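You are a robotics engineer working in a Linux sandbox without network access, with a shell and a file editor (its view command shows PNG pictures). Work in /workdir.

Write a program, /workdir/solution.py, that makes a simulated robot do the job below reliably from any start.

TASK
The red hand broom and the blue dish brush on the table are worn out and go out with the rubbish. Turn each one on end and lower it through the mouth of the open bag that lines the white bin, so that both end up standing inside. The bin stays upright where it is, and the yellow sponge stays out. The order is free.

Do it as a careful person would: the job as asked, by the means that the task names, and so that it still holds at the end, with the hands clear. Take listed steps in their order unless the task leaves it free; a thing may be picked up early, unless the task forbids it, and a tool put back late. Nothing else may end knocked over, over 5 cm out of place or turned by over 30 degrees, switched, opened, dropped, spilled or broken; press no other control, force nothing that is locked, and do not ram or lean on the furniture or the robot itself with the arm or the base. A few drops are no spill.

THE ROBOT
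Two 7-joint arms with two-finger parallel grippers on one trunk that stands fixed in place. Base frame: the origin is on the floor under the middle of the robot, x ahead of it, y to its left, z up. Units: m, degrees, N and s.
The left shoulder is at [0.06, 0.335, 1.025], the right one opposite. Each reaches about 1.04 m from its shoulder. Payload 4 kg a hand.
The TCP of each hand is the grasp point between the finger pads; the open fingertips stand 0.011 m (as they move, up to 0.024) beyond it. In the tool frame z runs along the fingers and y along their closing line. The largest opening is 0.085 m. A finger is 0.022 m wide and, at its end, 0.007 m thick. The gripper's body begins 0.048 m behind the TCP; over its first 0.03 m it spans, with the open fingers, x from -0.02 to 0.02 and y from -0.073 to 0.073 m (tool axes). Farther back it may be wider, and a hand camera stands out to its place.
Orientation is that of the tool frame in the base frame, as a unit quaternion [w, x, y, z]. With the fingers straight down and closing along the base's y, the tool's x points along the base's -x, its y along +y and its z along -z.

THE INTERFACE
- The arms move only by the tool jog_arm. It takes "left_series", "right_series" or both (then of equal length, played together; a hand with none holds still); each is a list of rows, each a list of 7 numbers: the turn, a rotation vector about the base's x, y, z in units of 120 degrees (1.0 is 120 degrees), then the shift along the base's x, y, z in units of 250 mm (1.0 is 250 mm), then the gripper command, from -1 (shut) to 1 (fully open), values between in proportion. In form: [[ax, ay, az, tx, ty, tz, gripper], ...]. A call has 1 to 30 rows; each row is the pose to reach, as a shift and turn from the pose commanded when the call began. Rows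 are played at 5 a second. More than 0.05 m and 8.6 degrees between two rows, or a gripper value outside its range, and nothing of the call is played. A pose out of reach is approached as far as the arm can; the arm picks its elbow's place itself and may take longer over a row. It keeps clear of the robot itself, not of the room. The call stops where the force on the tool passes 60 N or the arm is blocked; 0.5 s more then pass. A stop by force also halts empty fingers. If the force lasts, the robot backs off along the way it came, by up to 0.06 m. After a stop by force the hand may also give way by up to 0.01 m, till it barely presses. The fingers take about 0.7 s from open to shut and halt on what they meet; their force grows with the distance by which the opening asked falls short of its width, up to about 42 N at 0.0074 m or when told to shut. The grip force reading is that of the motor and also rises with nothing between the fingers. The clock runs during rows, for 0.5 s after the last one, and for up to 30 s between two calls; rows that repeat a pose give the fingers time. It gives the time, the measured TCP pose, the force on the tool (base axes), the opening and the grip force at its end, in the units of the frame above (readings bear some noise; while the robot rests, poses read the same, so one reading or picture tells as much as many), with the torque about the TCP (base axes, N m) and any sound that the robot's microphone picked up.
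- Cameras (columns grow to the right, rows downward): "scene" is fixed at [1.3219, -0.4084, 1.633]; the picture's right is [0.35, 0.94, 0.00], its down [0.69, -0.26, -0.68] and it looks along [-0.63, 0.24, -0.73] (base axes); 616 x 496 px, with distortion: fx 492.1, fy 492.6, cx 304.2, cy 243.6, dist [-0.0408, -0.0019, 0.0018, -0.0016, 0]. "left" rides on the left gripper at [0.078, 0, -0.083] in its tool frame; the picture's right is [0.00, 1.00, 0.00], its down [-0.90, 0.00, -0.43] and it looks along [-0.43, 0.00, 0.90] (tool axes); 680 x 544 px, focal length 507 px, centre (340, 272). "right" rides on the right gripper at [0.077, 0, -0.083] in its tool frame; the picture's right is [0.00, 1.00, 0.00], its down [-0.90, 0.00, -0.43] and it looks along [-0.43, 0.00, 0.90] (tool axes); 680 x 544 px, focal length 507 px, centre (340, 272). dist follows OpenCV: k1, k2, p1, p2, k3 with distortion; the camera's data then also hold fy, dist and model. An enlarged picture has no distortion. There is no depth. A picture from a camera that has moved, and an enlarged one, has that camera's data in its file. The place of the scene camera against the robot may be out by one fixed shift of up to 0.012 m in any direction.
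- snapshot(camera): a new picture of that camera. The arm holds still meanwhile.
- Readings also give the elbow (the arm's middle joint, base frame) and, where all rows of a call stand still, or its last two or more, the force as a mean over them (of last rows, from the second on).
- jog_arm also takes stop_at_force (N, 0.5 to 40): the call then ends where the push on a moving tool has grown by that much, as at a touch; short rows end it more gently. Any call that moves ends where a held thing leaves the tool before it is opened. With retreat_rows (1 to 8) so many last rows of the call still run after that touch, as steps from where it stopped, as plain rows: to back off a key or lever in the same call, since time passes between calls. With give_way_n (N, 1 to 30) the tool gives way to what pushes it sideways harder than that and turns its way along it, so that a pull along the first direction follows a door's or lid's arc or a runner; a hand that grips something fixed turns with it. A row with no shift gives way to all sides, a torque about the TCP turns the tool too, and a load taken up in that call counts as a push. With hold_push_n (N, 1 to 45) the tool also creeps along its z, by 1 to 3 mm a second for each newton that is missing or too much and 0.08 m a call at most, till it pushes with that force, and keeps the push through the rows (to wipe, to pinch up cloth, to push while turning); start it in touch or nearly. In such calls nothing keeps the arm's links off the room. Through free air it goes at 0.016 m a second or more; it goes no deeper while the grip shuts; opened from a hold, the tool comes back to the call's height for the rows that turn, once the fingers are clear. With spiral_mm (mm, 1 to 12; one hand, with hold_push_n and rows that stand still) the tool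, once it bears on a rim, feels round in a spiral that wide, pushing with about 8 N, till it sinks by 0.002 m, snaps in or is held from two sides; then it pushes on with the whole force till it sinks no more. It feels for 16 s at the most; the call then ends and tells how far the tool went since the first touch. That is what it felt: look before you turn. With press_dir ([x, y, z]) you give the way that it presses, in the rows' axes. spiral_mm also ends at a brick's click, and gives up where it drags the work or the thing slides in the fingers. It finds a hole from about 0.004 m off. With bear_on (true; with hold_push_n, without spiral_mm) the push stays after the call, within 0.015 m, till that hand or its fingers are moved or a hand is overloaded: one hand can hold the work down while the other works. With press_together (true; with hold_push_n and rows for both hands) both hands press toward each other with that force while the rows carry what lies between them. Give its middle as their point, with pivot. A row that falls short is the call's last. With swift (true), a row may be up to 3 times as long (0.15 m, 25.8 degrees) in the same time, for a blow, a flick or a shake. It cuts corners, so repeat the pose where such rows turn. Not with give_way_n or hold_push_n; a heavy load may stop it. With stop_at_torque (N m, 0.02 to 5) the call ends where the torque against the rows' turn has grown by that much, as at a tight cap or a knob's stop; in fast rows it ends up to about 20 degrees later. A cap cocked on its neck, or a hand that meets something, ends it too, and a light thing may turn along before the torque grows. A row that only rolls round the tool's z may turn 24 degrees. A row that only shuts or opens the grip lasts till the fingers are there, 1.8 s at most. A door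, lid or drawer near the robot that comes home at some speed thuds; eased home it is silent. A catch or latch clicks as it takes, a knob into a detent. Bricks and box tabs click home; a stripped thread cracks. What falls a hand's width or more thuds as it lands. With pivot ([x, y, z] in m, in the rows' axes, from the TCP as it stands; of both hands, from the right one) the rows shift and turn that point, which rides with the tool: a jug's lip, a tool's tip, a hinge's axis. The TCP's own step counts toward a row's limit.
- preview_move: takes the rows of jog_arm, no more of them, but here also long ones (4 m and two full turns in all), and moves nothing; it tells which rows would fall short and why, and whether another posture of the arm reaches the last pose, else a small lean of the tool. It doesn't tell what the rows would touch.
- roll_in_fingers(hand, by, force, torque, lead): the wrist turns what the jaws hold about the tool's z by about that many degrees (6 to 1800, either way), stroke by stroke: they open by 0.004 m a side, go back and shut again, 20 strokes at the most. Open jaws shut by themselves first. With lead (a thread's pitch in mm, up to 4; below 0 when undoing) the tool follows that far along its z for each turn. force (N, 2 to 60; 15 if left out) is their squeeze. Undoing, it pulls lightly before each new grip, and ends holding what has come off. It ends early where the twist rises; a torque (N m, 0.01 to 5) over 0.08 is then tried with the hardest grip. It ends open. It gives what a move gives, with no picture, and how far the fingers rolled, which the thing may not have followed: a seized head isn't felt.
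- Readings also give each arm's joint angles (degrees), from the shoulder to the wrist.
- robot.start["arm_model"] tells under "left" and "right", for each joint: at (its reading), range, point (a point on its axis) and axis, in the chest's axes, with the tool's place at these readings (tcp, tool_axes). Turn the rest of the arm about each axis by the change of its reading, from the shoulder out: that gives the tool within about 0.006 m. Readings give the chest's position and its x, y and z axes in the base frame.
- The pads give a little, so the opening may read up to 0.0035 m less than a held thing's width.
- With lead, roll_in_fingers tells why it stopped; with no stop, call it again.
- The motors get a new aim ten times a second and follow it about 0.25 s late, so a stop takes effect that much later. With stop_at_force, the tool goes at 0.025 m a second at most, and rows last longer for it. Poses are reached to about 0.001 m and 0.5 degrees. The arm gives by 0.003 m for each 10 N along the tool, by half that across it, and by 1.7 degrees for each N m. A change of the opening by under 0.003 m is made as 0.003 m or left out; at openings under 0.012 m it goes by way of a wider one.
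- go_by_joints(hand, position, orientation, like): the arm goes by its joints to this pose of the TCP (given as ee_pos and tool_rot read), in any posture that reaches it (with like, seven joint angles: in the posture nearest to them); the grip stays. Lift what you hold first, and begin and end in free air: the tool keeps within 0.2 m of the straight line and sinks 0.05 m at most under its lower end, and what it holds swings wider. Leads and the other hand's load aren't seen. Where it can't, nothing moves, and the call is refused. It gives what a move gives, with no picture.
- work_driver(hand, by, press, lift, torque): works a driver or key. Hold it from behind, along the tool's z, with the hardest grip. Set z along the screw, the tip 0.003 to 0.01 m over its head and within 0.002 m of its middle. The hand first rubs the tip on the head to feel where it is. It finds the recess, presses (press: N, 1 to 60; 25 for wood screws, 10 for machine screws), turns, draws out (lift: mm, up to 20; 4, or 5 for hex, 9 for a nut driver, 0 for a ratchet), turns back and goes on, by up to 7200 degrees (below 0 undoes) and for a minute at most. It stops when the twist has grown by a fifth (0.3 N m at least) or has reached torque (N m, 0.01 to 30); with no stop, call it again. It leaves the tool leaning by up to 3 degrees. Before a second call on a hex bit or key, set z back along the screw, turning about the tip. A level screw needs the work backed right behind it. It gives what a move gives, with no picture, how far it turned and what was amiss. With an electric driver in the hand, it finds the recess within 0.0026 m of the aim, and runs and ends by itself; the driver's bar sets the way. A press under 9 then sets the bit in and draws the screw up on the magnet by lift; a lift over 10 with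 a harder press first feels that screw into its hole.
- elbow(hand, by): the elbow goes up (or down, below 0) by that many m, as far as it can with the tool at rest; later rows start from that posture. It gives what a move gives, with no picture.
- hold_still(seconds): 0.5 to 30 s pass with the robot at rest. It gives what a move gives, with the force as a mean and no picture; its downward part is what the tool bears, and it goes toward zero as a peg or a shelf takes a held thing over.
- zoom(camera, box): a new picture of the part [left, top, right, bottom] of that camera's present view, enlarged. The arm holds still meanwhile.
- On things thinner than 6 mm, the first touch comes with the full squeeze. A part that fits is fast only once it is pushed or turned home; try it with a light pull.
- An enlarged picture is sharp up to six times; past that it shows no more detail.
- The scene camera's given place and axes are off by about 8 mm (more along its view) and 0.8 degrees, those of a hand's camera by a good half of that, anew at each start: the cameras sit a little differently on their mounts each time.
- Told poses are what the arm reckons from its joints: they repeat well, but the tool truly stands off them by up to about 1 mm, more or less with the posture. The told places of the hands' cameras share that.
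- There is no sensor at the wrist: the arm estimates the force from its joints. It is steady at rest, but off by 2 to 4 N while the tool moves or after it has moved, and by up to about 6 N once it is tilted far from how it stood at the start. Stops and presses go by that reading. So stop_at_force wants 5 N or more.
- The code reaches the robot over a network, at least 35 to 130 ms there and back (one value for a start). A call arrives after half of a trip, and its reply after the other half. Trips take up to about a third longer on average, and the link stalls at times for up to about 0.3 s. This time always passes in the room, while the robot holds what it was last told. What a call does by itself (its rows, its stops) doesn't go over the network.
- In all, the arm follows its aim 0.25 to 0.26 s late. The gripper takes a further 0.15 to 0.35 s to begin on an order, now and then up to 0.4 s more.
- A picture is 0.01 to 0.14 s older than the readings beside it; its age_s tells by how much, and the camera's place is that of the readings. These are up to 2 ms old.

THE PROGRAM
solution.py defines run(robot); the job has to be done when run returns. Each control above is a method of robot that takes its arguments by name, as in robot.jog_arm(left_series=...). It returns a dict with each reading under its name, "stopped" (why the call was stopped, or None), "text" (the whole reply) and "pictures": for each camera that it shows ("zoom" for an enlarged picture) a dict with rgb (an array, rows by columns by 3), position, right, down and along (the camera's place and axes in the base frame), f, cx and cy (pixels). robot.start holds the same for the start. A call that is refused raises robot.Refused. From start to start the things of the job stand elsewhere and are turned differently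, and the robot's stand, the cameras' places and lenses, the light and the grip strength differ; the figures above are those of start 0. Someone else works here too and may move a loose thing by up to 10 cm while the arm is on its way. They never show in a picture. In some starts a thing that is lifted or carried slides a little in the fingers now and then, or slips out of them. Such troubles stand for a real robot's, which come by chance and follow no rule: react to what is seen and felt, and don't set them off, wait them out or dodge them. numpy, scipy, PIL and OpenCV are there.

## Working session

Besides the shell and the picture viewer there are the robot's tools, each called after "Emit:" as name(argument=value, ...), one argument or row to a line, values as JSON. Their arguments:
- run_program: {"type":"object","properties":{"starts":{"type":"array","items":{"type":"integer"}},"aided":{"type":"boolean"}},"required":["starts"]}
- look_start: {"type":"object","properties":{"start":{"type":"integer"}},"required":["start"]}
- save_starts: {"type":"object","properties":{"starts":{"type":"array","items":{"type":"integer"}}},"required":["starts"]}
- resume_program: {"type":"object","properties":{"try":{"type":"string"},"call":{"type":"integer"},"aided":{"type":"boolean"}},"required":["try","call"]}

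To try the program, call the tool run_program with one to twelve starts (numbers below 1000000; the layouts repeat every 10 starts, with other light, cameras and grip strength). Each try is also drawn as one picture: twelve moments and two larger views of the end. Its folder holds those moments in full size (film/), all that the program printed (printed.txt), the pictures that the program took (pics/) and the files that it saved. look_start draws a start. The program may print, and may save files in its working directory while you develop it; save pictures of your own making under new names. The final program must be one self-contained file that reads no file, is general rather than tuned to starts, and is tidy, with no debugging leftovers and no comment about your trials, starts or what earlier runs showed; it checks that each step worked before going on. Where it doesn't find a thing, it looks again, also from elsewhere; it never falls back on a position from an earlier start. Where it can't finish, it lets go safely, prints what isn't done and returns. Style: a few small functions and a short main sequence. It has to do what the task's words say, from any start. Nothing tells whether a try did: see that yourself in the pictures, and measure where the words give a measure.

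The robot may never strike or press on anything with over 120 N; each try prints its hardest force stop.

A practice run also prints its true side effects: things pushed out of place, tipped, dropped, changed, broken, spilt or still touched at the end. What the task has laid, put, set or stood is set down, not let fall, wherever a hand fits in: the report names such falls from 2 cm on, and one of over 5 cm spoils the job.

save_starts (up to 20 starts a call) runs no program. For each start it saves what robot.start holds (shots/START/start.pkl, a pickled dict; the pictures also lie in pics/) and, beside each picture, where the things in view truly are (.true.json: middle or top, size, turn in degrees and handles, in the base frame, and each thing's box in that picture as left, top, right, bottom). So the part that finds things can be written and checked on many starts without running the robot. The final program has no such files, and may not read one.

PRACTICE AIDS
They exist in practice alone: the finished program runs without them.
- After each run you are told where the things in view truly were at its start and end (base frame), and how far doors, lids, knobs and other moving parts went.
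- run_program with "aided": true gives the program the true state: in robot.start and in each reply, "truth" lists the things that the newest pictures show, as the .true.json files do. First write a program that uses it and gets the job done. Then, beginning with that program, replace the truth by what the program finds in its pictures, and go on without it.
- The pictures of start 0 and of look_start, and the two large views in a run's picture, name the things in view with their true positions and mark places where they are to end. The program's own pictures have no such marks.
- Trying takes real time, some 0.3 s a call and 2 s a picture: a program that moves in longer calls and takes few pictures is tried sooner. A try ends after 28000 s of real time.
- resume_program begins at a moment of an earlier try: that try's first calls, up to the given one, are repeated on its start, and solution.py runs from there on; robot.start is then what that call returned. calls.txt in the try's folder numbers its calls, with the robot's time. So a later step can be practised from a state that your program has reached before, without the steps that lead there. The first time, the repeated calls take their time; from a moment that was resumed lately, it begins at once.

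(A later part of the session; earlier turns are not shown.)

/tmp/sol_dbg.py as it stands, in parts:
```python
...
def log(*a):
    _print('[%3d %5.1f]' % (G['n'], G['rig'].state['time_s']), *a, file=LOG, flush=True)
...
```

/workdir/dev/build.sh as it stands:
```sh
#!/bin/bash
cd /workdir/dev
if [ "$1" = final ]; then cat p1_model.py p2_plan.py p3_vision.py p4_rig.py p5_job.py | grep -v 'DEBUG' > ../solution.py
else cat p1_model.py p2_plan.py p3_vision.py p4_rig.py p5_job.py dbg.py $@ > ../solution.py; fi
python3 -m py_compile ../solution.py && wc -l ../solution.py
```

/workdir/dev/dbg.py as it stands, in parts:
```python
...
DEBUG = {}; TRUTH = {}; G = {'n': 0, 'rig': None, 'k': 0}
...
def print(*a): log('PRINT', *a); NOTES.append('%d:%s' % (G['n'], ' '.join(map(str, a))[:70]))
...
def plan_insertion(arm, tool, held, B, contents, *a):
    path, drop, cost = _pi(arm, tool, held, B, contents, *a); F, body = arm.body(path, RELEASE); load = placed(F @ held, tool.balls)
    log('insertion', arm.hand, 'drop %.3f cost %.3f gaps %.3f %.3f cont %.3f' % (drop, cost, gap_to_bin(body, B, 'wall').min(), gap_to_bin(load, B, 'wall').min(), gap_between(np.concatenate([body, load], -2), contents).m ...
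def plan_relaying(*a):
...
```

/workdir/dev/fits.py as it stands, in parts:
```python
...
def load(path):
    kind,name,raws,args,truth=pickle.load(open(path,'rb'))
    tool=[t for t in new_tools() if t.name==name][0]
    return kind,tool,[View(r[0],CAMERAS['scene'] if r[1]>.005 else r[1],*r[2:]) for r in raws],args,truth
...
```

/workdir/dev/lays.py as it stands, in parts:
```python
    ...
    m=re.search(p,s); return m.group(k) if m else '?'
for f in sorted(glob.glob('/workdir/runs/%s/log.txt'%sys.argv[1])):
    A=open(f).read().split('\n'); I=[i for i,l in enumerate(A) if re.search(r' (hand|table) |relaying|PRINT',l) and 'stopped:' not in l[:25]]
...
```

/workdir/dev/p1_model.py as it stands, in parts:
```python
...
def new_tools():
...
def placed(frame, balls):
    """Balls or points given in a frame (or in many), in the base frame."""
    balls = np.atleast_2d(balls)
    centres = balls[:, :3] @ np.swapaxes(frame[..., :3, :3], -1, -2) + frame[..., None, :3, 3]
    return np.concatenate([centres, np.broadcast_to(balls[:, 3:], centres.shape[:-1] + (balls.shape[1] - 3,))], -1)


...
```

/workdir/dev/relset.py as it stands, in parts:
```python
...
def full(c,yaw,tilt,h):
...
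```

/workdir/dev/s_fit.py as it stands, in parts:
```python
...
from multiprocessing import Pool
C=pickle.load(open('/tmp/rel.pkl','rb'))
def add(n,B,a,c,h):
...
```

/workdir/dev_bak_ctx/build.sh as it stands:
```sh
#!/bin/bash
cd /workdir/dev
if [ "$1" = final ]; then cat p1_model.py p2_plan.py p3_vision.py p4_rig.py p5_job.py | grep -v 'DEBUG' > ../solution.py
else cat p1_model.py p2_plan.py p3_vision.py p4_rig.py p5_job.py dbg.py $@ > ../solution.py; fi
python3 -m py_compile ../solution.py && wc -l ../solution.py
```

Emit:
run_program(
  starts=[70,71,72,73,74,75,76,77,78,79],
)

```text
start 70: the program ran to its end; ended at 937 s after 507 calls; force stops 0; side effects: none; picture: runs/060_start70/film.png
truly, at the start (base frame, m): hand brush middle [0.679, 0.07, 0.789], turned 58.0 degrees; dish brush middle [0.7, -0.542, 0.77], turned -34.0 degrees; rubbish bin middle [0.75, -0.261, 0.93], turned 88.0 degrees
truly, at the end (base frame, m): hand brush middle [0.755, -0.264, 0.868], turned 119.0 degrees; dish brush middle [0.759, -0.258, 0.796], turned -124.0 degrees
the dish brush is not in the hand
the right arm stopped: stopped in row 16 (right hand): the held thing left the tool; the commanded pose is now the measured one
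the left arm stopped: stopped in row 4 (left hand): the held thing left the tool; the commanded pose is now the measured one
the hand cannot follow the hand broom into the bin
the left arm stopped: stopped in row 5 (left hand): the held thing left the tool; the commanded pose is now the measured one
the hand cannot follow the hand broom into the bin
the left arm stopped: stopped in row 6 (left hand): the held thing left the tool; the commanded pose is now the measured one
the hand broom is not in the hand
the left arm stopped: stopped in row 6 (left hand): the held thing left the tool; the commanded pose is now the measured one
the hand broom is not in the hand
the hand cannot follow the hand broom into the bin
Not done: the dish brush lies in the bin and does not stand.

start 71: the program ran to its end; ended at 372 s after 186 calls; force stops 0; side effects: none; picture: runs/060_start71/film.png
truly, at the start (base frame, m): hand brush middle [0.715, 0.398, 0.789], turned 18.0 degrees; dish brush middle [0.772, -0.419, 0.77], turned -2.0 degrees; rubbish bin middle [0.825, 0.0, 0.93], turned 90.0 degrees
truly, at the end (base frame, m): hand brush middle [0.826, 0.038, 0.894], turned 38.0 degrees; dish brush middle [0.81, -0.067, 0.849], turned 31.0 degrees
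the right arm stopped: fell short by 0.021 m and 1 degrees

start 72: the program ran to its end; ended at 1536 s after 833 calls; force stops 0; side effects: none; picture: runs/060_start72/film.png
truly, at the start (base frame, m): hand brush middle [0.67, 0.431, 0.789], turned -107.0 degrees; dish brush middle [0.75, -0.147, 0.77], turned 178.0 degrees; rubbish bin middle [0.812, 0.079, 0.93], turned -5.0 degrees
truly, at the end (base frame, m): hand brush middle [0.874, 0.103, 0.894], turned -126.0 degrees; rubbish bin top [0.812, 0.079, 0.754], turned -5.0 degrees; dish brush middle [0.902, 0.015, 0.871], turned 155.0 degrees
the right arm stopped: stopped in row 3 (right hand): the held thing left the tool; the commanded pose is now the measured one
the dish brush is not in the hand
the dish brush is not in the hand
the right arm stopped: stopped in row 11 (right hand): the held thing left the tool; the commanded pose is now the measured one
the dish brush is not in the hand
the right arm stopped: stopped in row 8 (right hand): the held thing left the tool; the commanded pose is now the measured one
the right arm stopped: stopped in row 9 (right hand): the held thing left the tool; the commanded pose is now the measured one
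the right arm stopped: stopped in row 6 (right hand): the held thing left the tool; the commanded pose is now the measured one
the dish brush is not in the hand
the left arm stopped: stopped in row 13 (left hand): the held thing left the tool; the commanded pose is now the measured one
the dish brush is not in the hand
the dish brush is not in the hand
the left arm stopped: stopped in row 6 (left hand): the held thing left the tool; the commanded pose is now the measured one

start 73: the program ran to its end; ended at 219 s after 102 calls; force stops 0; side effects: none; picture: runs/060_start73/film.png
truly, at the start (base frame, m): hand brush middle [0.741, 0.443, 0.789], turned -30.0 degrees; dish brush middle [0.731, -0.364, 0.77], turned -5.0 degrees; rubbish bin middle [0.715, 0.143, 0.93], turned -180.0 degrees
truly, at the end (base frame, m): hand brush middle [0.779, 0.108, 0.894], turned 152.0 degrees; rubbish bin top [0.715, 0.143, 0.754], turned -180.0 degrees; dish brush middle [0.723, 0.178, 0.823], turned -166.0 degrees

start 74: the program ran to its end; ended at 434 s after 232 calls; force stops 0; side effects: none; picture: runs/060_start74/film.png
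truly, at the start (base frame, m): hand brush middle [0.686, 0.455, 0.789], turned 116.0 degrees; dish brush middle [0.702, -0.308, 0.77], turned -14.0 degrees; rubbish bin middle [0.655, -0.001, 0.93], turned 115.0 degrees
truly, at the end (base frame, m): hand brush middle [0.691, -0.015, 0.894], turned -129.0 degrees; rubbish bin top [0.655, -0.001, 0.754], turned 115.0 degrees; dish brush middle [0.664, 0.102, 0.868], turned -98.0 degrees
the dish brush is not in the hand
the dish brush is not in the hand
the right arm stopped: stopped in row 4 (right hand): the held thing left the tool; the commanded pose is now the measured one
the left arm stopped: stopped in row 6 (left hand): the held thing left the tool; the commanded pose is now the measured one

start 75: the program ran to its end; ended at 285 s after 159 calls; force stops 0; side effects: none; picture: runs/060_start75/film.png
truly, at the start (base frame, m): hand brush middle [0.757, 0.546, 0.789], turned -88.0 degrees; dish brush middle [0.67, -0.459, 0.77], turned 100.0 degrees; rubbish bin middle [0.732, -0.069, 0.93], turned 173.0 degrees
truly, at the end (base frame, m): hand brush middle [0.788, -0.106, 0.894], turned 145.0 degrees; dish brush middle [0.743, -0.045, 0.818], turned -169.0 degrees
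Not done: the dish brush lies in the bin and does not stand.

start 76: the program ran to its end; ended at 249 s after 130 calls; force stops 0; side effects: none; picture: runs/060_start76/film.png
truly, at the start (base frame, m): hand brush middle [0.669, 0.596, 0.789], turned -116.0 degrees; dish brush middle [0.735, -0.418, 0.77], turned -38.0 degrees; rubbish bin middle [0.775, 0.0, 0.93], turned 90.0 degrees
truly, at the end (base frame, m): hand brush middle [0.807, -0.041, 0.894], turned 118.0 degrees; rubbish bin top [0.775, 0.0, 0.754], turned 90.0 degrees; dish brush middle [0.818, 0.064, 0.871], turned -134.0 degrees

start 77: the program ran to its end; ended at 2692 s after 1554 calls; force stops 0; side effects: none; picture: runs/060_start77/film.png
truly, at the start (base frame, m): hand brush middle [0.886, 0.31, 0.789], turned -93.0 degrees; dish brush middle [0.801, -0.3, 0.77], turned -87.0 degrees; rubbish bin middle [0.825, 0.0, 0.93], turned 90.0 degrees
truly, at the end (base frame, m): hand brush middle [0.75, 0.552, 0.78], turned -53.0 degrees; dish brush middle [0.864, 0.064, 0.873], turned -130.0 degrees
the dish brush is not in the hand
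the dish brush is not in the hand
the right arm stopped: stopped in row 17 (right hand): the held thing left the tool; the commanded pose is now the measured one
the dish brush is not in the hand
the dish brush is not in the hand
the right arm stopped: stopped in row 16 (right hand): the held thing left the tool; the commanded pose is now the measured one
the dish brush is not in the hand
the dish brush is not in the hand
the right arm stopped: stopped in row 12 (right hand): the held thing left the tool; the commanded pose is now the measured one
the left arm stopped: stopped in row 6 (left hand): the held thing left the tool; the commanded pose is now the measured one
the hand broom is not in the hand
the hand broom is not in the hand
the hand cannot follow the hand broom into the bin
the hand cannot follow the hand broom into the bin
the hand broom is not in the hand
the hand broom is not in the hand
the hand broom is not in the hand
the hand cannot follow the hand broom into the bin
the hand cannot follow the hand broom into the bin
the hand cannot follow the hand broom into the bin
the right arm stopped: stopped in row 5 (right hand): the held thing left the tool; the commanded pose is now the measured one
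the dish brush is not in the hand
the right arm stopped: stopped in row 12 (right hand): the held thing left the tool; the commanded pose is now the measured one
the hand cannot follow the hand broom into the bin
the hand broom is not in the hand
the left arm stopped: stopped in row 4 (left hand): the held thing left the tool; the commanded pose is now the measured one
the hand cannot follow the hand broom into the bin
the hand cannot follow the hand broom into the bin
the hand cannot follow the hand broom into the bin
the hand cannot follow the hand broom into the bin
the hand cannot follow the hand broom into the bin
the hand cannot follow the hand broom into the bin
the hand cannot follow the hand broom into the bin
the hand cannot follow the hand broom into the bin
the hand cannot follow the hand broom into the bin
Not done: the hand broom is not in the bin.

start 78: the program ran to its end; ended at 281 s after 146 calls; force stops 0; side effects: none; picture: runs/060_start78/film.png
truly, at the start (base frame, m): hand brush middle [0.726, 0.385, 0.789], turned -30.0 degrees; dish brush middle [0.752, -0.209, 0.77], turned -164.0 degrees; rubbish bin middle [0.793, 0.034, 0.93], turned 3.0 degrees
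truly, at the end (base frame, m): hand brush middle [0.852, 0.003, 0.894], turned 157.0 degrees; rubbish bin top [0.793, 0.034, 0.754], turned 3.0 degrees; dish brush middle [0.856, 0.093, 0.861], turned -159.0 degrees
the right arm stopped: stopped in row 2 (right hand): the force on the tool changed by as much as was asked; the commanded pose now lies on the row's line, as far along as the tool got

start 79: the program ran to its end; ended at 261 s after 130 calls; force stops 0; side effects: none; picture: runs/060_start79/film.png
truly, at the start (base frame, m): hand brush middle [0.77, 0.185, 0.789], turned 116.0 degrees; dish brush middle [0.634, -0.408, 0.77], turned 31.0 degrees; rubbish bin middle [0.663, -0.079, 0.93], turned 176.0 degrees; sponge middle [0.875, -0.35, 0.766], turned 90.0 degrees
truly, at the end (base frame, m): hand brush middle [0.724, -0.118, 0.894], turned 145.0 degrees; rubbish bin top [0.663, -0.079, 0.754], turned 176.0 degrees; dish brush middle [0.663, -0.068, 0.794], turned -153.0 degrees
Not done: the dish brush lies in the bin and does not stand.
```

```bash
cd /workdir; ls runs/060_start73; for s in 73 75 79; do echo == $s; grep -n "" runs/060_start$s/calls.txt | cut -c1-170 | sed -n '1,70p' | grep -v snapshot | tail -32; done
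```

```text
calls.txt
film
film.png
pics
printed.txt
solution.py
== 73
17:17 41.7 s jog_arm
21:21 44.3 s jog_arm
22:22 46.5 s jog_arm
23:23 48.5 s jog_arm
27:27 50.5 s jog_arm
31:31 61.7 s jog_arm
32:32 63.3 s go_by_joints
33:33 67.4 s jog_arm
34:34 71.2 s jog_arm
35:35 73.1 s jog_arm
39:39 76.0 s jog_arm
40:40 82.9 s jog_arm
41:41 89.8 s jog_arm
42:42 94.3 s jog_arm
43:43 97.7 s jog_arm
44:44 99.3 s jog_arm
45:45 104.1 s jog_arm
46:46 106.3 s jog_arm
47:47 109.7 s jog_arm
48:48 111.5 s jog_arm
49:49 113.3 s jog_arm
50:50 116.4 s jog_arm
51:51 118.2 s jog_arm
55:55 123.6 s jog_arm
56:56 126.3 s jog_arm
60:60 132.6 s jog_arm
61:61 137.0 s jog_arm
62:62 140.3 s jog_arm
63:63 142.0 s go_by_joints
67:67 144.5 s jog_arm
68:68 146.7 s jog_arm
69:69 148.8 s jog_arm
== 75
8:8 18.3 s jog_arm
9:9 20.2 s go_by_joints
10:10 23.5 s jog_arm
11:11 25.5 s go_by_joints
16:16 33.5 s jog_arm
17:17 38.3 s jog_arm
18:18 41.5 s jog_arm
19:19 43.1 s go_by_joints
23:23 45.6 s jog_arm
24:24 47.8 s jog_arm
25:25 49.9 s jog_arm
29:29 52.0 s jog_arm
33:33 60.9 s jog_arm
34:34 62.6 s jog_arm
38:38 65.0 s jog_arm
39:39 67.1 s jog_arm
40:40 68.8 s jog_arm
41:41 70.6 s jog_arm
45:45 77.4 s jog_arm
46:46 79.3 s jog_arm
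50:50 82.3 s jog_arm
51:51 84.5 s jog_arm
52:52 86.5 s jog_arm
56:56 88.2 s jog_arm
60:60 98.8 s jog_arm
61:61 103.5 s jog_arm
62:62 104.6 s jog_arm
63:63 108.2 s jog_arm
64:64 110.0 s jog_arm
68:68 112.5 s jog_arm
69:69 118.6 s jog_arm
70:70 124.7 s jog_arm
== 79
17:17 43.9 s go_by_joints
21:21 46.4 s jog_arm
22:22 48.5 s jog_arm
23:23 50.5 s jog_arm
27:27 52.4 s jog_arm
31:31 64.7 s jog_arm
32:32 66.6 s go_by_joints
33:33 70.9 s jog_arm
34:34 74.5 s jog_arm
35:35 77.1 s jog_arm
39:39 79.8 s jog_arm
40:40 86.7 s jog_arm
41:41 92.9 s jog_arm
42:42 97.3 s jog_arm
43:43 100.9 s jog_arm
44:44 102.7 s jog_arm
45:45 107.3 s jog_arm
46:46 109.3 s jog_arm
47:47 112.7 s jog_arm
48:48 114.5 s jog_arm
49:49 116.2 s jog_arm
50:50 119.1 s jog_arm
51:51 120.8 s jog_arm
52:52 122.4 s go_by_joints
56:56 125.7 s jog_arm
57:57 128.2 s jog_arm
61:61 134.6 s jog_arm
62:62 138.9 s jog_arm
63:63 142.0 s jog_arm
67:67 144.9 s jog_arm
68:68 147.1 s jog_arm
69:69 149.1 s jog_arm
```

View /workdir/runs/060_start73/film.png

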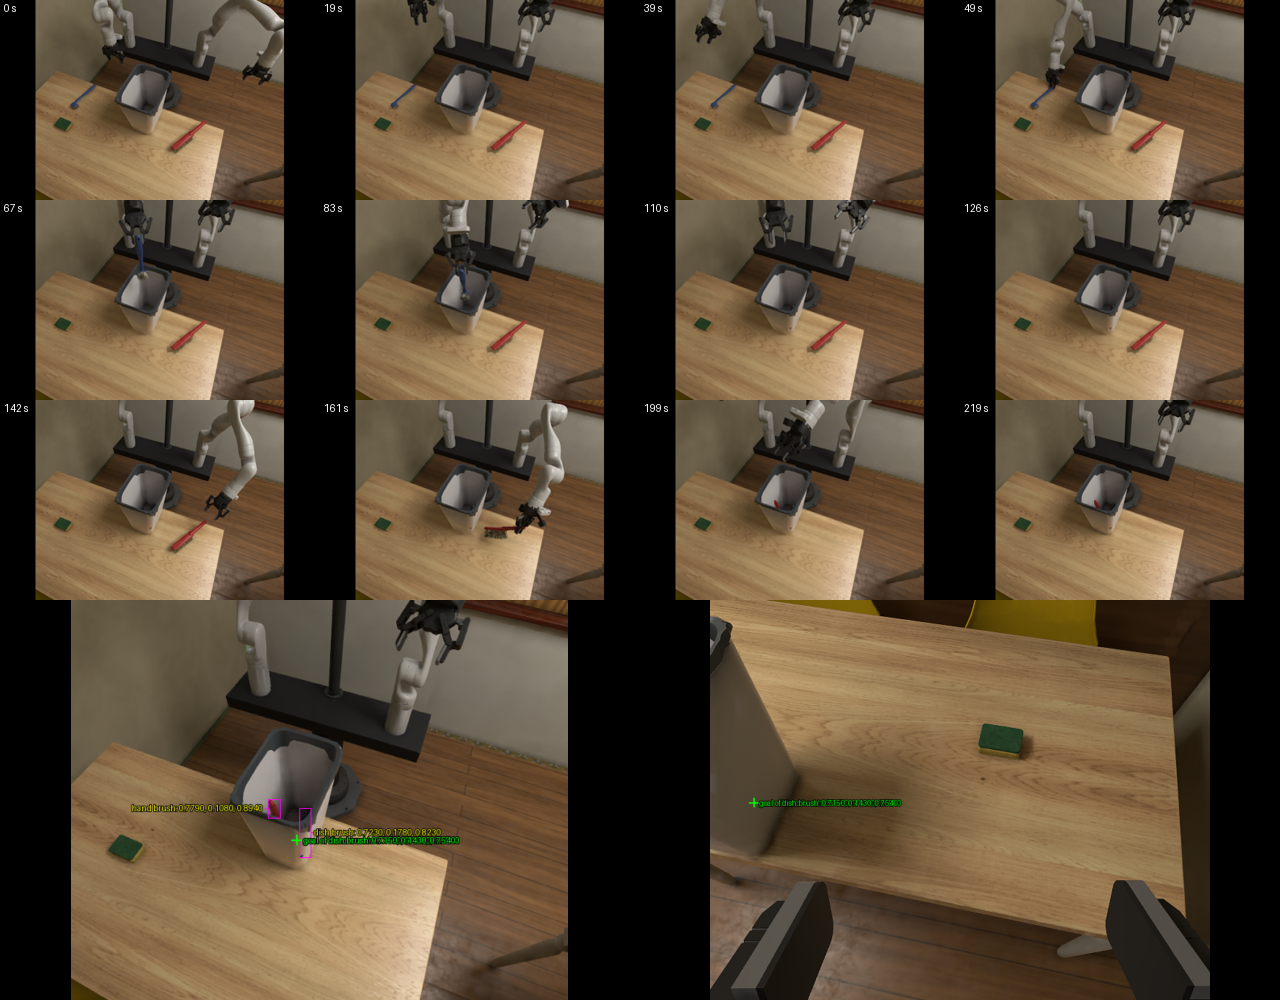

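```bash
cd /workdir; python3 - <<'E'
s=open('dev/dbg.py').read()
s=s.replace("'tilt %.0f' % np.degrees(np.arccos((F[-1] @ held)[2, 2]))); return","'tilt %.0f' % np.degrees(np.arccos((F[-1] @ held)[2, 2])), 'stance', (1000 * DEBUG['stance'][0].ravel()).round(), np.degrees(DEBUG['stance'][1].ravel()).round(1), 'centre', (F[-1] @ held)[:3, 3], 'handle', placed(F[-1] @ held, (-.065, 0, -.006))[0]); return")
open('dev/dbg.py','w').write(s)
E
dev/build.sh
```

```text
1271 ../solution.py
```

Emit:
run_program(
  starts=[73,75,79],
  aided=true,
)

```text
start 73: the program ran to its end; ended at 216 s after 110 calls; force stops 0; side effects: none; picture: runs/061_start73/film.png
truly, at the start (base frame, m): hand brush middle [0.741, 0.443, 0.789], turned -30.0 degrees; dish brush middle [0.731, -0.364, 0.77], turned -5.0 degrees; rubbish bin middle [0.715, 0.143, 0.93], turned -180.0 degrees
truly, at the end (base frame, m): hand brush middle [0.781, 0.108, 0.894], turned 152.0 degrees; rubbish bin top [0.715, 0.143, 0.754], turned -180.0 degrees; dish brush middle [0.713, 0.154, 0.795], turned -148.0 degrees
110:Not done: the dish brush lies in the bin and does not stand.

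start 75: the program ran to its end; ended at 278 s after 167 calls; force stops 0; side effects: none; picture: runs/061_start75/film.png
truly, at the start (base frame, m): hand brush middle [0.757, 0.546, 0.789], turned -88.0 degrees; dish brush middle [0.67, -0.459, 0.77], turned 100.0 degrees; rubbish bin middle [0.732, -0.069, 0.93], turned 173.0 degrees
truly, at the end (base frame, m): hand brush middle [0.788, -0.107, 0.894], turned 143.0 degrees; rubbish bin top [0.731, -0.069, 0.754], turned 173.0 degrees; dish brush middle [0.735, -0.059, 0.796], turned -156.0 degrees
167:Not done: the dish brush lies in the bin and does not stand.

start 79: the program ran to its end; ended at 254 s after 137 calls; force stops 0; side effects: none; picture: runs/061_start79/film.png
truly, at the start (base frame, m): hand brush middle [0.77, 0.185, 0.789], turned 116.0 degrees; dish brush middle [0.634, -0.408, 0.77], turned 31.0 degrees; rubbish bin middle [0.663, -0.079, 0.93], turned 176.0 degrees; sponge middle [0.875, -0.35, 0.766], turned 90.0 degrees
truly, at the end (base frame, m): hand brush middle [0.724, -0.12, 0.894], turned 146.0 degrees; rubbish bin top [0.663, -0.079, 0.754], turned 176.0 degrees; dish brush middle [0.663, -0.068, 0.794], turned -153.0 degrees
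137:Not done: the dish brush lies in the bin and does not stand.
```

```bash
cd /workdir; for s in 73 75 79; do echo == $s; grep -m1 -B9 -A2 "release at" runs/061_start$s/log.txt | cut -c1-330; done; cd dev; export OMP_NUM_THREADS=1 OPENBLAS_NUM_THREADS=1; timeout 300 python3 relset.py | tail -4
```

```text
== 73
[ 20  39.6] bin 3 [ 0.718  0.144 -0.481] clarity 18 err [3. 1.] -0.5
[ 20  39.6] 3 table dish brush [ 0.731 -0.364  0.771] yaw   -5 tilt   0 lean 90 cost 3 cov 1.00 marg 17.9 | err [0 0 1] true yaw -5 tilt 0
[ 26  46.5] 4 hand alpha -57 tcp [-97.   0.   6.] -> alpha -57 tcp [-96.   0.   6.] w [(0.025, 44.1)] [ 0.73  -0.364  0.771] yaw   -5 tilt   0 lean 90 cost 6 cov 0.99 marg 6.9 | err [-1  0  1] true yaw -5 tilt 0
[ 30  48.5] 5 hand alpha -57 tcp [-97.   0.   6.] -> alpha -56 tcp [-95.   0.   5.] w [(0.025, 43.6)] [ 0.729 -0.363  0.829] yaw   -5 tilt   1 lean 89 cost 8 cov 0.98 marg 5.6 | err [-2  0  1] true yaw -5 tilt 0
[ 30  48.5] insertion right drop 0.000 cost 0.036 gaps 0.012 0.019 cont 0.945 q [40 61 12 36 -4 42 -9] corner [0.11  0.075] foot [0.743 0.141] z 0.969 tilt 77 stance [53. 13.] [6.  4.2] centre [0.778 0.161 0.876] handle [0.796 0.172 0.937]
[ 37  68.5] 6 hand alpha -56 tcp [-95.   0.   5.] -> alpha -56 tcp [-97.  -0.   9.] w [(0.025, 43.6)] [0.698 0.129 1.27 ] yaw   51 tilt  92 lean  3 cost 16 cov 1.00 marg 11.2 | err [1 3 1] true yaw 45 tilt 92
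[ 37  68.5] bin 3 [ 0.715  0.143 -0.9  ] clarity 25 err [-0.  0.] -0.9
[ 37  68.5] insertion right drop -0.000 cost 0.035 gaps 0.012 0.016 cont 0.945 q [40 60 13 38 -3 40 -9] corner [-0.11   0.075] foot [0.748 0.139] z 0.972 tilt 77 stance [58. 11.] [5.5 4.3] centre [0.781 0.159 0.875] handle [0.799 0.17  0.937]
[ 42  91.2] stopped: jog_arm stopped in row 3 (right hand): the force on the tool changed by as much as was asked; the  [([0.7929, 0.1675, 0.9737], [2.3, 0.1, -0.8])]
[ 44  91.2] release at [0.793 0.168 0.974] F [2.3, 0.1, -0.8] {'dish': ([0.778, 0.156, 0.878], -148.0, 75, [[0.798, 0.168, 0.939]])}
[ 47  93.1] released {'dish': ([0.713, 0.154, 0.795], -148.0, 134, [[0.769, 0.184, 0.81]])}
[ 58 114.4] 7 inbin dish brush [0.706 0.153 0.799] yaw -152 tilt 160 lean 74 cost 42 cov 1.00 marg 2.2 | err [-7 -1  4] true yaw -148 tilt 134
== 75
[ 49  74.3] bin 3 [  0.734  -0.07  172.63 ] clarity 9 err [ 2. -1.] -0.4
[ 49  74.3] 8 table dish brush [ 0.719 -0.372  0.77 ] yaw   44 tilt   0 lean 90 cost 3 cov 1.00 marg 17.4 | err [ 1 -1  0] true yaw 45 tilt 0
[ 55  80.6] 9 hand alpha -57 tcp [-97.   0.   6.] -> alpha -56 tcp [-98.   0.   6.] w [(0.0248, 31.7)] [ 0.719 -0.371  0.769] yaw   44 tilt   1 lean 89 cost 9 cov 1.00 marg 11.0 | err [ 1  0 -1] true yaw 45 tilt 0
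[ 59  82.5] 10 hand alpha -57 tcp [-97.   0.   6.] -> alpha -57 tcp [-98.  -0.   6.] w [(0.0248, 31.8)] [ 0.72  -0.37   0.829] yaw   44 tilt   0 lean 90 cost 7 cov 1.00 marg 10.8 | err [1 0 0] true yaw 45 tilt 0
[ 59  82.5] insertion right drop 0.000 cost 0.036 gaps 0.012 0.018 cont 0.945 q [24 45  6 69 -9 23  7] corner [ 0.11  -0.075] foot [ 0.754 -0.073] z 0.973 tilt 77 stance [-54. -13.] [-5.9 -4.1] centre [ 0.791 -0.057  0.876] handle [ 0.81  -0.049  0.937]
[ 68 106.8] 11 hand alpha -57 tcp [-98.  -0.   6.] -> alpha -56 tcp [-98.  -0.   6.] w [(0.0248, 31.8)] [ 0.701 -0.078  1.272] yaw   32 tilt  95 lean  5 cost 25 cov 0.97 marg 6.6 | err [0 3 1] true yaw 19 tilt 94
[ 68 106.8] bin 3 [  0.728  -0.068 170.481] clarity 22 err [-4.  1.] -2.5
[ 68 106.8] insertion right drop 0.000 cost 0.036 gaps 0.012 0.019 cont 0.945 q [24 45  6 68 -8 24  7] corner [0.11  0.075] foot [ 0.754 -0.074] z 0.972 tilt 77 stance [-54. -13.] [-5.8 -4. ] centre [ 0.79  -0.058  0.875] handle [ 0.809 -0.049  0.937]
[ 73 129.1] stopped: jog_arm stopped in row 3 (right hand): the force on the tool changed by as much as was asked; the  [([0.8059, -0.0499, 0.9728], [-1.1, 2.9, 1.2])]
[ 75 129.1] release at [ 0.806 -0.05   0.973] F [-1.1, 2.9, 1.2] {'dish': ([0.789, -0.061, 0.878], -151.0, 74, [[0.81, -0.05, 0.938]])}
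[ 78 130.8] released {'dish': ([0.735, -0.059, 0.796], -156.0, 155, [[0.793, -0.036, 0.816]])}
[ 88 149.3] 12 inbin dish brush [ 0.726 -0.061  0.804] yaw -158 tilt 161 lean 72 cost 2 cov 0.74 marg 4.1 | err [-9 -2  8] true yaw -156 tilt 155
== 79
[ 20  43.1] bin 3 [  0.664  -0.079 171.856] clarity 7 err [1. 0.] -4.1
[ 20  43.1] 3 table dish brush [ 0.634 -0.408  0.77 ] yaw   31 tilt   1 lean 90 cost 3 cov 1.00 marg 20.1 | err [0 0 0] true yaw 31 tilt 0
[ 26  49.7] 4 hand alpha -57 tcp [-97.  -0.   6.] -> alpha -57 tcp [-98.  -0.   6.] w [(0.0248, 36.4)] [ 0.636 -0.408  0.771] yaw   31 tilt   1 lean 90 cost 10 cov 1.00 marg 10.6 | err [ 2 -1  1] true yaw 31 tilt 0
[ 30  51.6] 5 hand alpha -57 tcp [-97.  -0.   6.] -> alpha -56 tcp [-96.   0.   5.] w [(0.0248, 36.4)] [ 0.633 -0.408  0.83 ] yaw   31 tilt   1 lean 89 cost 13 cov 1.00 marg 10.5 | err [-1 -2  1] true yaw 31 tilt 0
[ 30  51.6] insertion right drop 0.000 cost 0.037 gaps 0.012 0.019 cont 0.945 q [25 37  5 85  0 15 -2] corner [-0.11  -0.075] foot [ 0.688 -0.085] z 0.970 tilt 77 stance [-54. -12.] [-5.8 -3.8] centre [ 0.724 -0.07   0.876] handle [ 0.743 -0.062  0.937]
[ 38  73.9] 6 hand alpha -56 tcp [-96.   0.   5.] -> alpha -57 tcp [-95.  -0.   5.] w [(0.0248, 36.8)] [ 0.634 -0.093  1.27 ] yaw   29 tilt  95 lean  5 cost 14 cov 0.85 marg 6.4 | err [-3  1  1] true yaw 22 tilt 95
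[ 38  73.9] bin 3 [ 0.662 -0.083 -4.943] clarity 20 err [-1. -4.] -0.9
[ 38  73.9] insertion right drop 0.000 cost 0.037 gaps 0.012 0.019 cont 0.945 q [23 37  2 86  0 14  0] corner [0.11  0.075] foot [ 0.688 -0.084] z 0.969 tilt 77 stance [-53. -13.] [-5.9 -3.9] centre [ 0.724 -0.068  0.876] handle [ 0.743 -0.06   0.937]
[ 43  96.4] stopped: jog_arm stopped in row 3 (right hand): the force on the tool changed by as much as was asked; the  [([0.74, -0.0594, 0.9736], [-0.4, -0.5, 1.9])]
[ 45  96.4] release at [ 0.74  -0.059  0.974] F [-0.4, -0.5, 1.9] {'dish': ([0.724, -0.069, 0.878], -153.0, 75, [[0.745, -0.059, 0.94]])}
[ 48  98.3] released {'dish': ([0.663, -0.063, 0.799], -154.0, 133, [[0.722, -0.04, 0.818]])}
[ 58 117.1] 7 inbin dish brush [ 0.654 -0.069  0.8  ] yaw -158 tilt 163 lean 74 cost 2 cov 0.80 marg 4.9 | err [-9 -1  6] true yaw -153 tilt 141
059_67 foot [  6. -15.] top [-51. -46.] bristles  114 fwd  -1 side  17 -> c [  8. -13.] h [-47. -44.] z 0.794 e 1
061_73 foot [36. -4.] top [85. 28.] bristles   29 fwd  15 side   1 -> c [-2. 11.] h [53. 42.] z 0.795 e 1
061_75 foot [-29.   5.] top [-78. -31.] bristles -148 fwd  16 side   1 -> c [ -2. -10.] h [-57. -40.] z 0.796 e 1
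061_79 foot [-34.   1.] top [-82. -30.] bristles -152 fwd  15 side   1 -> c [  1. -11.] h [-54. -41.] z 0.794 e 1
```

```bash
cd /workdir/dev; export OMP_NUM_THREADS=1 OPENBLAS_NUM_THREADS=1; cat > rel2.py <<'E'
from fits import *
C=pickle.load(open('/tmp/rel.pkl','rb')); d=new_tools()[0]
import glob,re
for n,P,c,h,e in C:
    if int(n[:3])<37: continue
    L=open('/workdir/runs/%s/log.txt'%n.replace('_','_start')).read().split('\n'); l=[x for x in L if 'release at' in x][0]; F=re.search(r'F (\[[^\]]*\])',l).group(1)
    g=[x for x in L[:L.index(l)] if ' hand alpha' in x][-1]; w=re.search(r'w (\[[^\]]*\])',g).group(1)
    a=np.radians(np.arange(0,360,5.)); rim=np.column_stack([.1+.025*np.cos(a),.025*np.sin(a),0*a-.0195]); rim=placed(P,rim); toe=rim[rim[:,2].argmin()]
    top=placed(P,(-.118,0,-.01))[0]; com=placed(P,(0.0,0,0.003))[0]; s=np.sign(h[:2]); cor=s*(.11,.075)
    u=(cor-toe[:2]); u/=np.linalg.norm(u); v=top[:2]-toe[:2]
    print('%-7s'%n,'z %.3f toe %4.0f %4.0f h %4.1f'%(P[2,3],*(1000*toe[:2]*s),1000*(toe[2]-.754)),'top %4.0f %4.0f'%tuple(1000*top[:2]*s),'com-toe %4.0f %4.0f'%tuple(1000*(com-toe)[:2]*s),'dist %3.0f'%(1000*np.linalg.norm(cor-toe[:2])),'-> %.3f'%c[2],'FAIL' if c[2]<.84 else '    ',F,w)
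E
python3 rel2.py; cat s_rel.py | head -30
```

```text
037_0   z 0.878 toe   43    7 h -1.5 top   85   48 com-toe    7   11 dist  95 -> 0.873      [1.1, 1.6, -0.5] [(0.0244, 42.0)]
037_1   z 0.878 toe  -21   27 h -1.6 top   29   46 com-toe   12   -1 dist 140 -> 0.824 FAIL [0.3, -2.0, 1.2] [(0.0245, 26.2)]
037_13  z 0.879 toe   47   -5 h -1.2 top   76   28 com-toe    1    6 dist 102 -> 0.870      [1.5, 4.2, 0.1] [(0.0245, 36.1)]
037_17  z 0.879 toe   -3   19 h -1.1 top   39   41 com-toe    8    1 dist 127 -> 0.801 FAIL [-0.3, -2.7, -2.6] [(0.0239, 32.1)]
037_2   z 0.879 toe    2    4 h -1.2 top   38   28 com-toe    6    1 dist 129 -> 0.862      [1.8, 0.7, 1.1] [(0.0243, 32.6)]
037_7   z 0.878 toe  -46   35 h -1.8 top    0   54 com-toe   10   -2 dist 161 -> 0.827 FAIL [-1.1, -0.7, -0.4] [(0.0243, 25.6)]
037_8   z 0.871 toe   53  -44 h  0.6 top   78   25 com-toe    5   51 dist 132 -> 0.861      [0.9, -0.1, 2.2] [(0.0158, 30.8)]
037_9   z 0.874 toe   62  -27 h  2.3 top   80   34 com-toe    6   49 dist 113 -> 0.865      [-0.9, 0.9, -0.2] [(0.0207, 32.7)]
039_1   z 0.879 toe   14    9 h -0.7 top   13   57 com-toe    8   10 dist 116 -> 0.854      [0.4, -1.2, -0.7] [(0.0245, 27.2)]
039_17  z 0.879 toe   11    9 h -0.8 top   12   50 com-toe   10    7 dist 119 -> 0.870      [-0.5, -2.2, -0.6] [(0.0245, 31.8)]
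039_2   z 0.879 toe   22  -23 h -0.7 top    8  -21 com-toe    1   17 dist 131 -> 0.861      [1.6, 0.7, 0.9] [(0.0249, 33.6)]
039_27  z 0.879 toe   18   17 h -0.8 top   19   59 com-toe   10    7 dist 109 -> 0.870      [-3.3, 2.3, -3.0] [(0.0248, 27.1)]
039_7   z 0.879 toe   13   10 h -0.3 top   11   61 com-toe    8   11 dist 117 -> 0.861      [-1.3, -0.6, 1.0] [(0.024, 25.6)]
045_60  z 0.878 toe   41    6 h -2.0 top   77   40 com-toe    6    6 dist  98 -> 0.872      [-1.6, 1.3, -0.1] [(0.0244, 21.6)]
056_60  z 0.879 toe   50    7 h -0.9 top   99   24 com-toe    8    5 dist  91 -> 0.872      [0.2, -0.1, 0.9] [(0.0248, 21.2)]
056_61  z 0.886 toe   38   18 h  6.2 top   78   51 com-toe    5    9 dist  92 -> 0.874      [-1.0, 0.7, -0.2] [(0.0248, 29.0)]
056_62  z 0.879 toe   54   12 h -1.0 top   97   26 com-toe    8   -2 dist  84 -> 0.873      [-1.2, 1.6, 0.1] [(0.0247, 22.4)]
056_68  z 0.876 toe   43  -16 h -0.1 top   87   -1 com-toe   23   26 dist 113 -> 0.870      [3.3, 1.0, 0.8] [(0.016, 39.5)]
057_60  z 0.878 toe   44    7 h -1.7 top   97   24 com-toe   11    4 dist  95 -> 0.872      [-2.4, -0.5, 0.8] [(0.0248, 22.0)]
057_61  z 0.879 toe   39   18 h -1.2 top   80   38 com-toe    6    3 dist  91 -> 0.873      [-1.5, 0.8, 0.6] [(0.0248, 28.9)]
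057_63  z 0.879 toe   50   16 h -1.0 top   95   32 com-toe    8    0 dist  84 -> 0.864      [-0.4, 0.4, 0.8] [(0.0247, 34.6)]
057_64  z 0.879 toe   51   12 h -1.2 top   93   28 com-toe    6    3 dist  87 -> 0.872      [-3.5, -1.5, 0.4] [(0.0249, 24.5)]
057_65  z 0.879 toe   46   14 h -0.6 top   96   34 com-toe   13   -1 dist  88 -> 0.873      [-1.8, -1.1, 0.6] [(0.0244, 38.8)]
057_69  z 0.879 toe   47   12 h -1.0 top   92   26 com-toe    8   -1 dist  89 -> 0.873      [0.6, -1.2, -0.5] [(0.0248, 22.1)]
058_27  z 0.879 toe   36   18 h -1.0 top   77   41 com-toe    5    7 dist  94 -> 0.873      [-3.7, 1.5, -4.0] [(0.0248, 26.8)]
058_5   z 0.879 toe   55   14 h -1.2 top   96   33 com-toe    6    1 dist  82 -> 0.873      [-0.5, 1.3, -0.8] [(0.0249, 32.0)]
058_65  z 0.879 toe   51   12 h -0.8 top   98   33 com-toe    9    2 dist  86 -> 0.872      [-0.7, -1.1, 0.4] [(0.0248, 38.9)]
058_7   z 0.879 toe   33   24 h -1.2 top   69   51 com-toe    4    6 dist  93 -> 0.873      [-1.5, -1.6, 1.5] [(0.025, 26.4)]
059_2   z 0.879 toe   46   12 h -1.0 top   91   28 com-toe    9   -1 dist  90 -> 0.872      [0.2, -1.2, 1.3] [(0.0249, 32.7)]
059_5   z 0.879 toe   48   10 h -0.9 top   95   32 com-toe   10    1 dist  89 -> 0.872      [1.0, 0.7, -2.8] [(0.0249, 31.4)]
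059_6   z 0.878 toe   48   15 h -2.0 top   95   33 com-toe    8    4 dist  86 -> 0.872      [0.2, 0.9, -0.2] [(0.025, 26.9)]
059_67  z 0.874 toe    7   -0 h -0.2 top   59   39 com-toe   17   35 dist 128 -> 0.794 FAIL [1.5, 0.7, 0.1] [(0.016, 35.5)]
061_73  z 0.878 toe   51    5 h -1.7 top   98   36 com-toe    9    8 dist  92 -> 0.795 FAIL [2.3, 0.1, -0.8] [(0.025, 43.6)]
061_75  z 0.878 toe   44    4 h -1.5 top   90   39 com-toe   10    9 dist  97 -> 0.796 FAIL [-1.1, 2.9, 1.2] [(0.0248, 31.8)]
061_79  z 0.878 toe   49    7 h -1.8 top   94   37 com-toe    8    7 dist  91 -> 0.794 FAIL [-0.4, -0.5, 1.9] [(0.0248, 36.8)]
from sim import *
R=np.random.default_rng(1); B=pose()
dish=new_tools()[0]
W=[world('dish',B,mu=mu,bd=bd,solref=sr) for mu in(.4,.7,1.) for bd in(200,600) for sr in('0.02 1','0.006 1')]
cyl=np.array([(.1+.025*np.cos(a),.025*np.sin(a),z,0) for a in np.linspace(0,6.28,30) for z in(-.0195,.0045)]+[(.1+.022*np.cos(a),.022*np.sin(a),.019,0) for a in np.linspace(0,6.28,30)])
def stand(foot,dirn,lean,roll):
    T=euler('ZYX',dirn,90+lean,roll); P=pose([*foot,0],T)@pose([-.125,0,0]); return raised(P,.7545-lowest(placed(P,cyl)))
if __name__=='__main__':
  for foot,dirn in (((.055,.019),45),((.028,.004),45),((.028,.004),0),((0,0),90),((0,0),0),((0,-.02),90),((0,.02),90),((.03,0),90),((.05,-.02),70),((.05,-.035),90),((.07,-.035),90),((.06,.035),45)):
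    row=[]
    for lean in(0,5,8,11,14,18):
        ok=[]
        for k in range(72):
            E=drop(W[k%12],stand(foot,dirn+R.normal()*12,lean,R.uniform(0,360)),T=4); ok.append(E[2,3]>.845)
        row.append(np.mean(ok))
    print(foot,dirn,np.round(row,2))
```

```bash
cd /workdir/dev; export OMP_NUM_THREADS=1 OPENBLAS_NUM_THREADS=1; cat > rel3.py <<'E'
from relset import *
C=pickle.load(open('/tmp/rel.pkl','rb')); out=[]
for n,P,c,h,e in C:
    L=open('/workdir/runs/%s/log.txt'%n.replace('_','_start')).read().split('\n'); i=[k for k,x in enumerate(L) if 'release at' in x and "'dish'" in x]
    i=[k for k in i if 'dish' in [x for x in L[:k] if ' table ' in x][-1]][0]
    a=eval(L[i][L[i].index('{'):]); b=eval(L[i+1][L[i+1].index('{'):]); P0,_=full(*a['dish']); Bi=P@np.linalg.inv(P0)
    if 'dish' not in b: print(n,'none'); continue
    Q,e=full(*b['dish']); Q=Bi@Q; s=np.sign(h[:2]); br=lambda P:np.degrees(np.arctan2(-P[1,2]*s[1],-P[0,2]*s[0]))
    f=lambda P:'foot %4.0f %4.0f top %4.0f %4.0f br %4.0f'%(*(1000*placed(P,(.12,0,0))[0,:2]*s),*(1000*placed(P,(-.118,0,-.01))[0,:2]*s),br(P))
    print('%-7s'%n,f(P),'->',f(Q),'tilt %3d z %.3f e %.0f'%(b['dish'][2],Q[2,3],e),'end %.3f'%c[2]); out.append((n,P,Q,c[2]))
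pickle.dump(out,open('/tmp/rel3.pkl','wb'))
E
python3 rel3.py
```

```text
023_0   foot   48   11 top   80   46 br   41 -> foot   48   11 top  115   69 br   29 tilt  71 z 0.877 e 1 end 0.877
023_1   foot   23   13 top   59   42 br   33 -> foot   24   14 top  112   75 br   25 tilt  66 z 0.873 e 1 end 0.873
023_2   foot  -44   -3 top  -67   28 br  141 -> foot  -45   12 top  -36   29 br -126 tilt  97 z 0.876 e 1 end 0.810
023_4   foot   39    2 top   87   43 br   33 -> foot   35   12 top  111   79 br  -12 tilt  77 z 0.873 e 1 end 0.873
023_5   foot   48    1 top   86   38 br   36 -> foot   48    3 top  109   75 br   32 tilt  70 z 0.875 e 1 end 0.875
023_7   foot    5   24 top   41   47 br   28 -> foot    7   17 top  110   42 br   64 tilt  75 z 0.872 e 1 end 0.872
028_1   foot   -1  -53 top   39  -30 br -145 -> foot  -85  -56 top   87   49 br -148 tilt 162 z 0.797 e 32 end 0.796
028_2   foot   28  -45 top   77  -23 br -163 -> foot  -84  -58 top   92   48 br  122 tilt  97 z 0.802 e 19 end 0.802
029_0   foot  -50   12 top  -79   41 br  149 -> foot  -57   30 top  -40   34 br -115 tilt  95 z 0.877 e 1 end 0.820
029_1   foot    2   18 top   46   43 br   35 -> foot    4   19 top  113   47 br   42 tilt  67 z 0.872 e 1 end 0.872
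029_13  foot   -5   17 top   41   48 br -178 -> foot   -4   14 top  115   72 br  178 tilt 123 z 0.858 e 1 end 0.858
029_7   foot  -36   27 top   10   52 br   35 -> foot  -38   30 top  109   73 br   40 tilt  55 z 0.862 e 1 end 0.862
029_8   foot   46    3 top   76   36 br   39 -> foot   64   19 top  113   79 br  -88 tilt 107 z 0.868 e 1 end 0.868
037_0   foot   29   -3 top   85   48 br   35 -> foot   31   -1 top  114   68 br   32 tilt  66 z 0.873 e 1 end 0.873
037_1   foot  -36   17 top   29   46 br   42 -> foot  -96    0 top  104   67 br   18 tilt  28 z 0.824 e 6 end 0.824
037_13  foot   33  -17 top   76   28 br   39 -> foot   30  -13 top  110   78 br   10 tilt  68 z 0.870 e 0 end 0.870
037_17  foot  -18    8 top   39   41 br   35 -> foot  -90  -47 top   93   57 br   30 tilt  16 z 0.801 e 31 end 0.801
037_2   foot  -13   -7 top   38   28 br   45 -> foot  -12   -7 top  108   76 br   53 tilt  56 z 0.865 e 1 end 0.862
037_7   foot  -60   24 top    0   54 br   44 -> foot  -99    8 top  102   70 br    2 tilt  31 z 0.827 e 2 end 0.827
037_8   foot   44  -26 top   78   25 br  -72 -> foot   45  -24 top  110   77 br  -73 tilt 113 z 0.861 e 2 end 0.861
037_9   foot   58   -7 top   80   34 br  -84 -> foot   60   -5 top  112   81 br  -85 tilt 113 z 0.865 e 1 end 0.865
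039_1   foot   23   -7 top   13   57 br  123 -> foot   25   -3 top   29   79 br  124 tilt  76 z 0.876 e 1 end 0.854
039_17  foot   21   -7 top   12   50 br  128 -> foot    3   22 top    5   78 br -102 tilt 106 z 0.870 e 1 end 0.870
039_2   foot   32   -6 top    8  -21 br -114 -> foot   38  -12 top  107   79 br  -66 tilt 107 z 0.861 e 1 end 0.861
039_27  foot   27    2 top   19   59 br  127 -> foot   16   22 top   19   83 br  -78 tilt 107 z 0.870 e 1 end 0.870
039_7   foot   22   -6 top   11   61 br  129 -> foot   26    7 top   22   73 br  148 tilt  83 z 0.875 e 0 end 0.861
045_60  foot   27   -5 top   77   40 br   40 -> foot   30   -6 top  108   76 br   44 tilt  64 z 0.872 e 0 end 0.872
056_60  foot   33    4 top   99   24 br   12 -> foot   32   12 top  111   77 br  -12 tilt  76 z 0.872 e 0 end 0.872
056_61  foot   23    9 top   78   51 br   25 -> foot   27   11 top  111   74 br   25 tilt  67 z 0.874 e 1 end 0.874
056_62  foot   39    2 top   97   26 br   38 -> foot   33    8 top  113   76 br   -6 tilt  74 z 0.873 e 1 end 0.873
056_68  foot   43    4 top   87   -1 br  -99 -> foot   47   -3 top  104    9 br -151 tilt 106 z 0.870 e 0 end 0.870
057_60  foot   28    1 top   97   24 br   18 -> foot   28   11 top  110   77 br   -7 tilt  74 z 0.872 e 1 end 0.872
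057_61  foot   22   11 top   80   38 br   25 -> foot   21   12 top  110   75 br   20 tilt  66 z 0.873 e 1 end 0.873
057_63  foot   34    8 top   95   32 br   33 -> foot   17   33 top  109   81 br -117 tilt 114 z 0.864 e 1 end 0.864
057_64  foot   34    6 top   93   28 br   18 -> foot   33   14 top  110   77 br   -7 tilt  75 z 0.872 e 1 end 0.872
057_65  foot   32    3 top   96   34 br   44 -> foot   31   10 top  112   77 br   -2 tilt  72 z 0.873 e 1 end 0.873
057_69  foot   30    4 top   92   26 br   32 -> foot   28    9 top  113   77 br  -10 tilt  74 z 0.873 e 1 end 0.873
058_27  foot   19   11 top   77   41 br   15 -> foot   20   13 top  112   71 br   16 tilt  66 z 0.873 e 1 end 0.873
058_5   foot   39    5 top   96   33 br   30 -> foot   31    7 top  112   77 br   -4 tilt  73 z 0.873 e 0 end 0.873
058_65  foot   35    4 top   98   33 br   33 -> foot   29   15 top  110   76 br  -30 tilt  82 z 0.872 e 1 end 0.872
058_7   foot   17   16 top   69   51 br   29 -> foot   19   19 top  111   74 br   19 tilt  66 z 0.873 e 0 end 0.873
059_2   foot   31    3 top   91   28 br   37 -> foot   24    4 top  112   77 br   -4 tilt  71 z 0.872 e 1 end 0.872
059_5   foot   34    0 top   95   32 br   34 -> foot   28   12 top  110   76 br  -19 tilt  78 z 0.872 e 1 end 0.872
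059_6   foot   32    9 top   95   33 br   19 -> foot   28   14 top  110   78 br   -5 tilt  73 z 0.872 e 1 end 0.872
059_67  foot   -6   15 top   59   39 br  -66 -> foot  -93  -46 top   76   64 br  -97 tilt 139 z 0.794 e 24 end 0.794
061_73  foot   36   -4 top   98   36 br   29 -> foot  -90  -45 top   84   59 br  -92 tilt 134 z 0.795 e 24 end 0.795
061_75  foot   29   -5 top   90   39 br   32 -> foot  -88  -43 top   85   60 br -149 tilt 155 z 0.796 e 25 end 0.796
061_79  foot   34   -1 top   94   37 br   28 -> foot  -90  -38 top   86   62 br  -91 tilt 133 z 0.799 e 20 end 0.794
```

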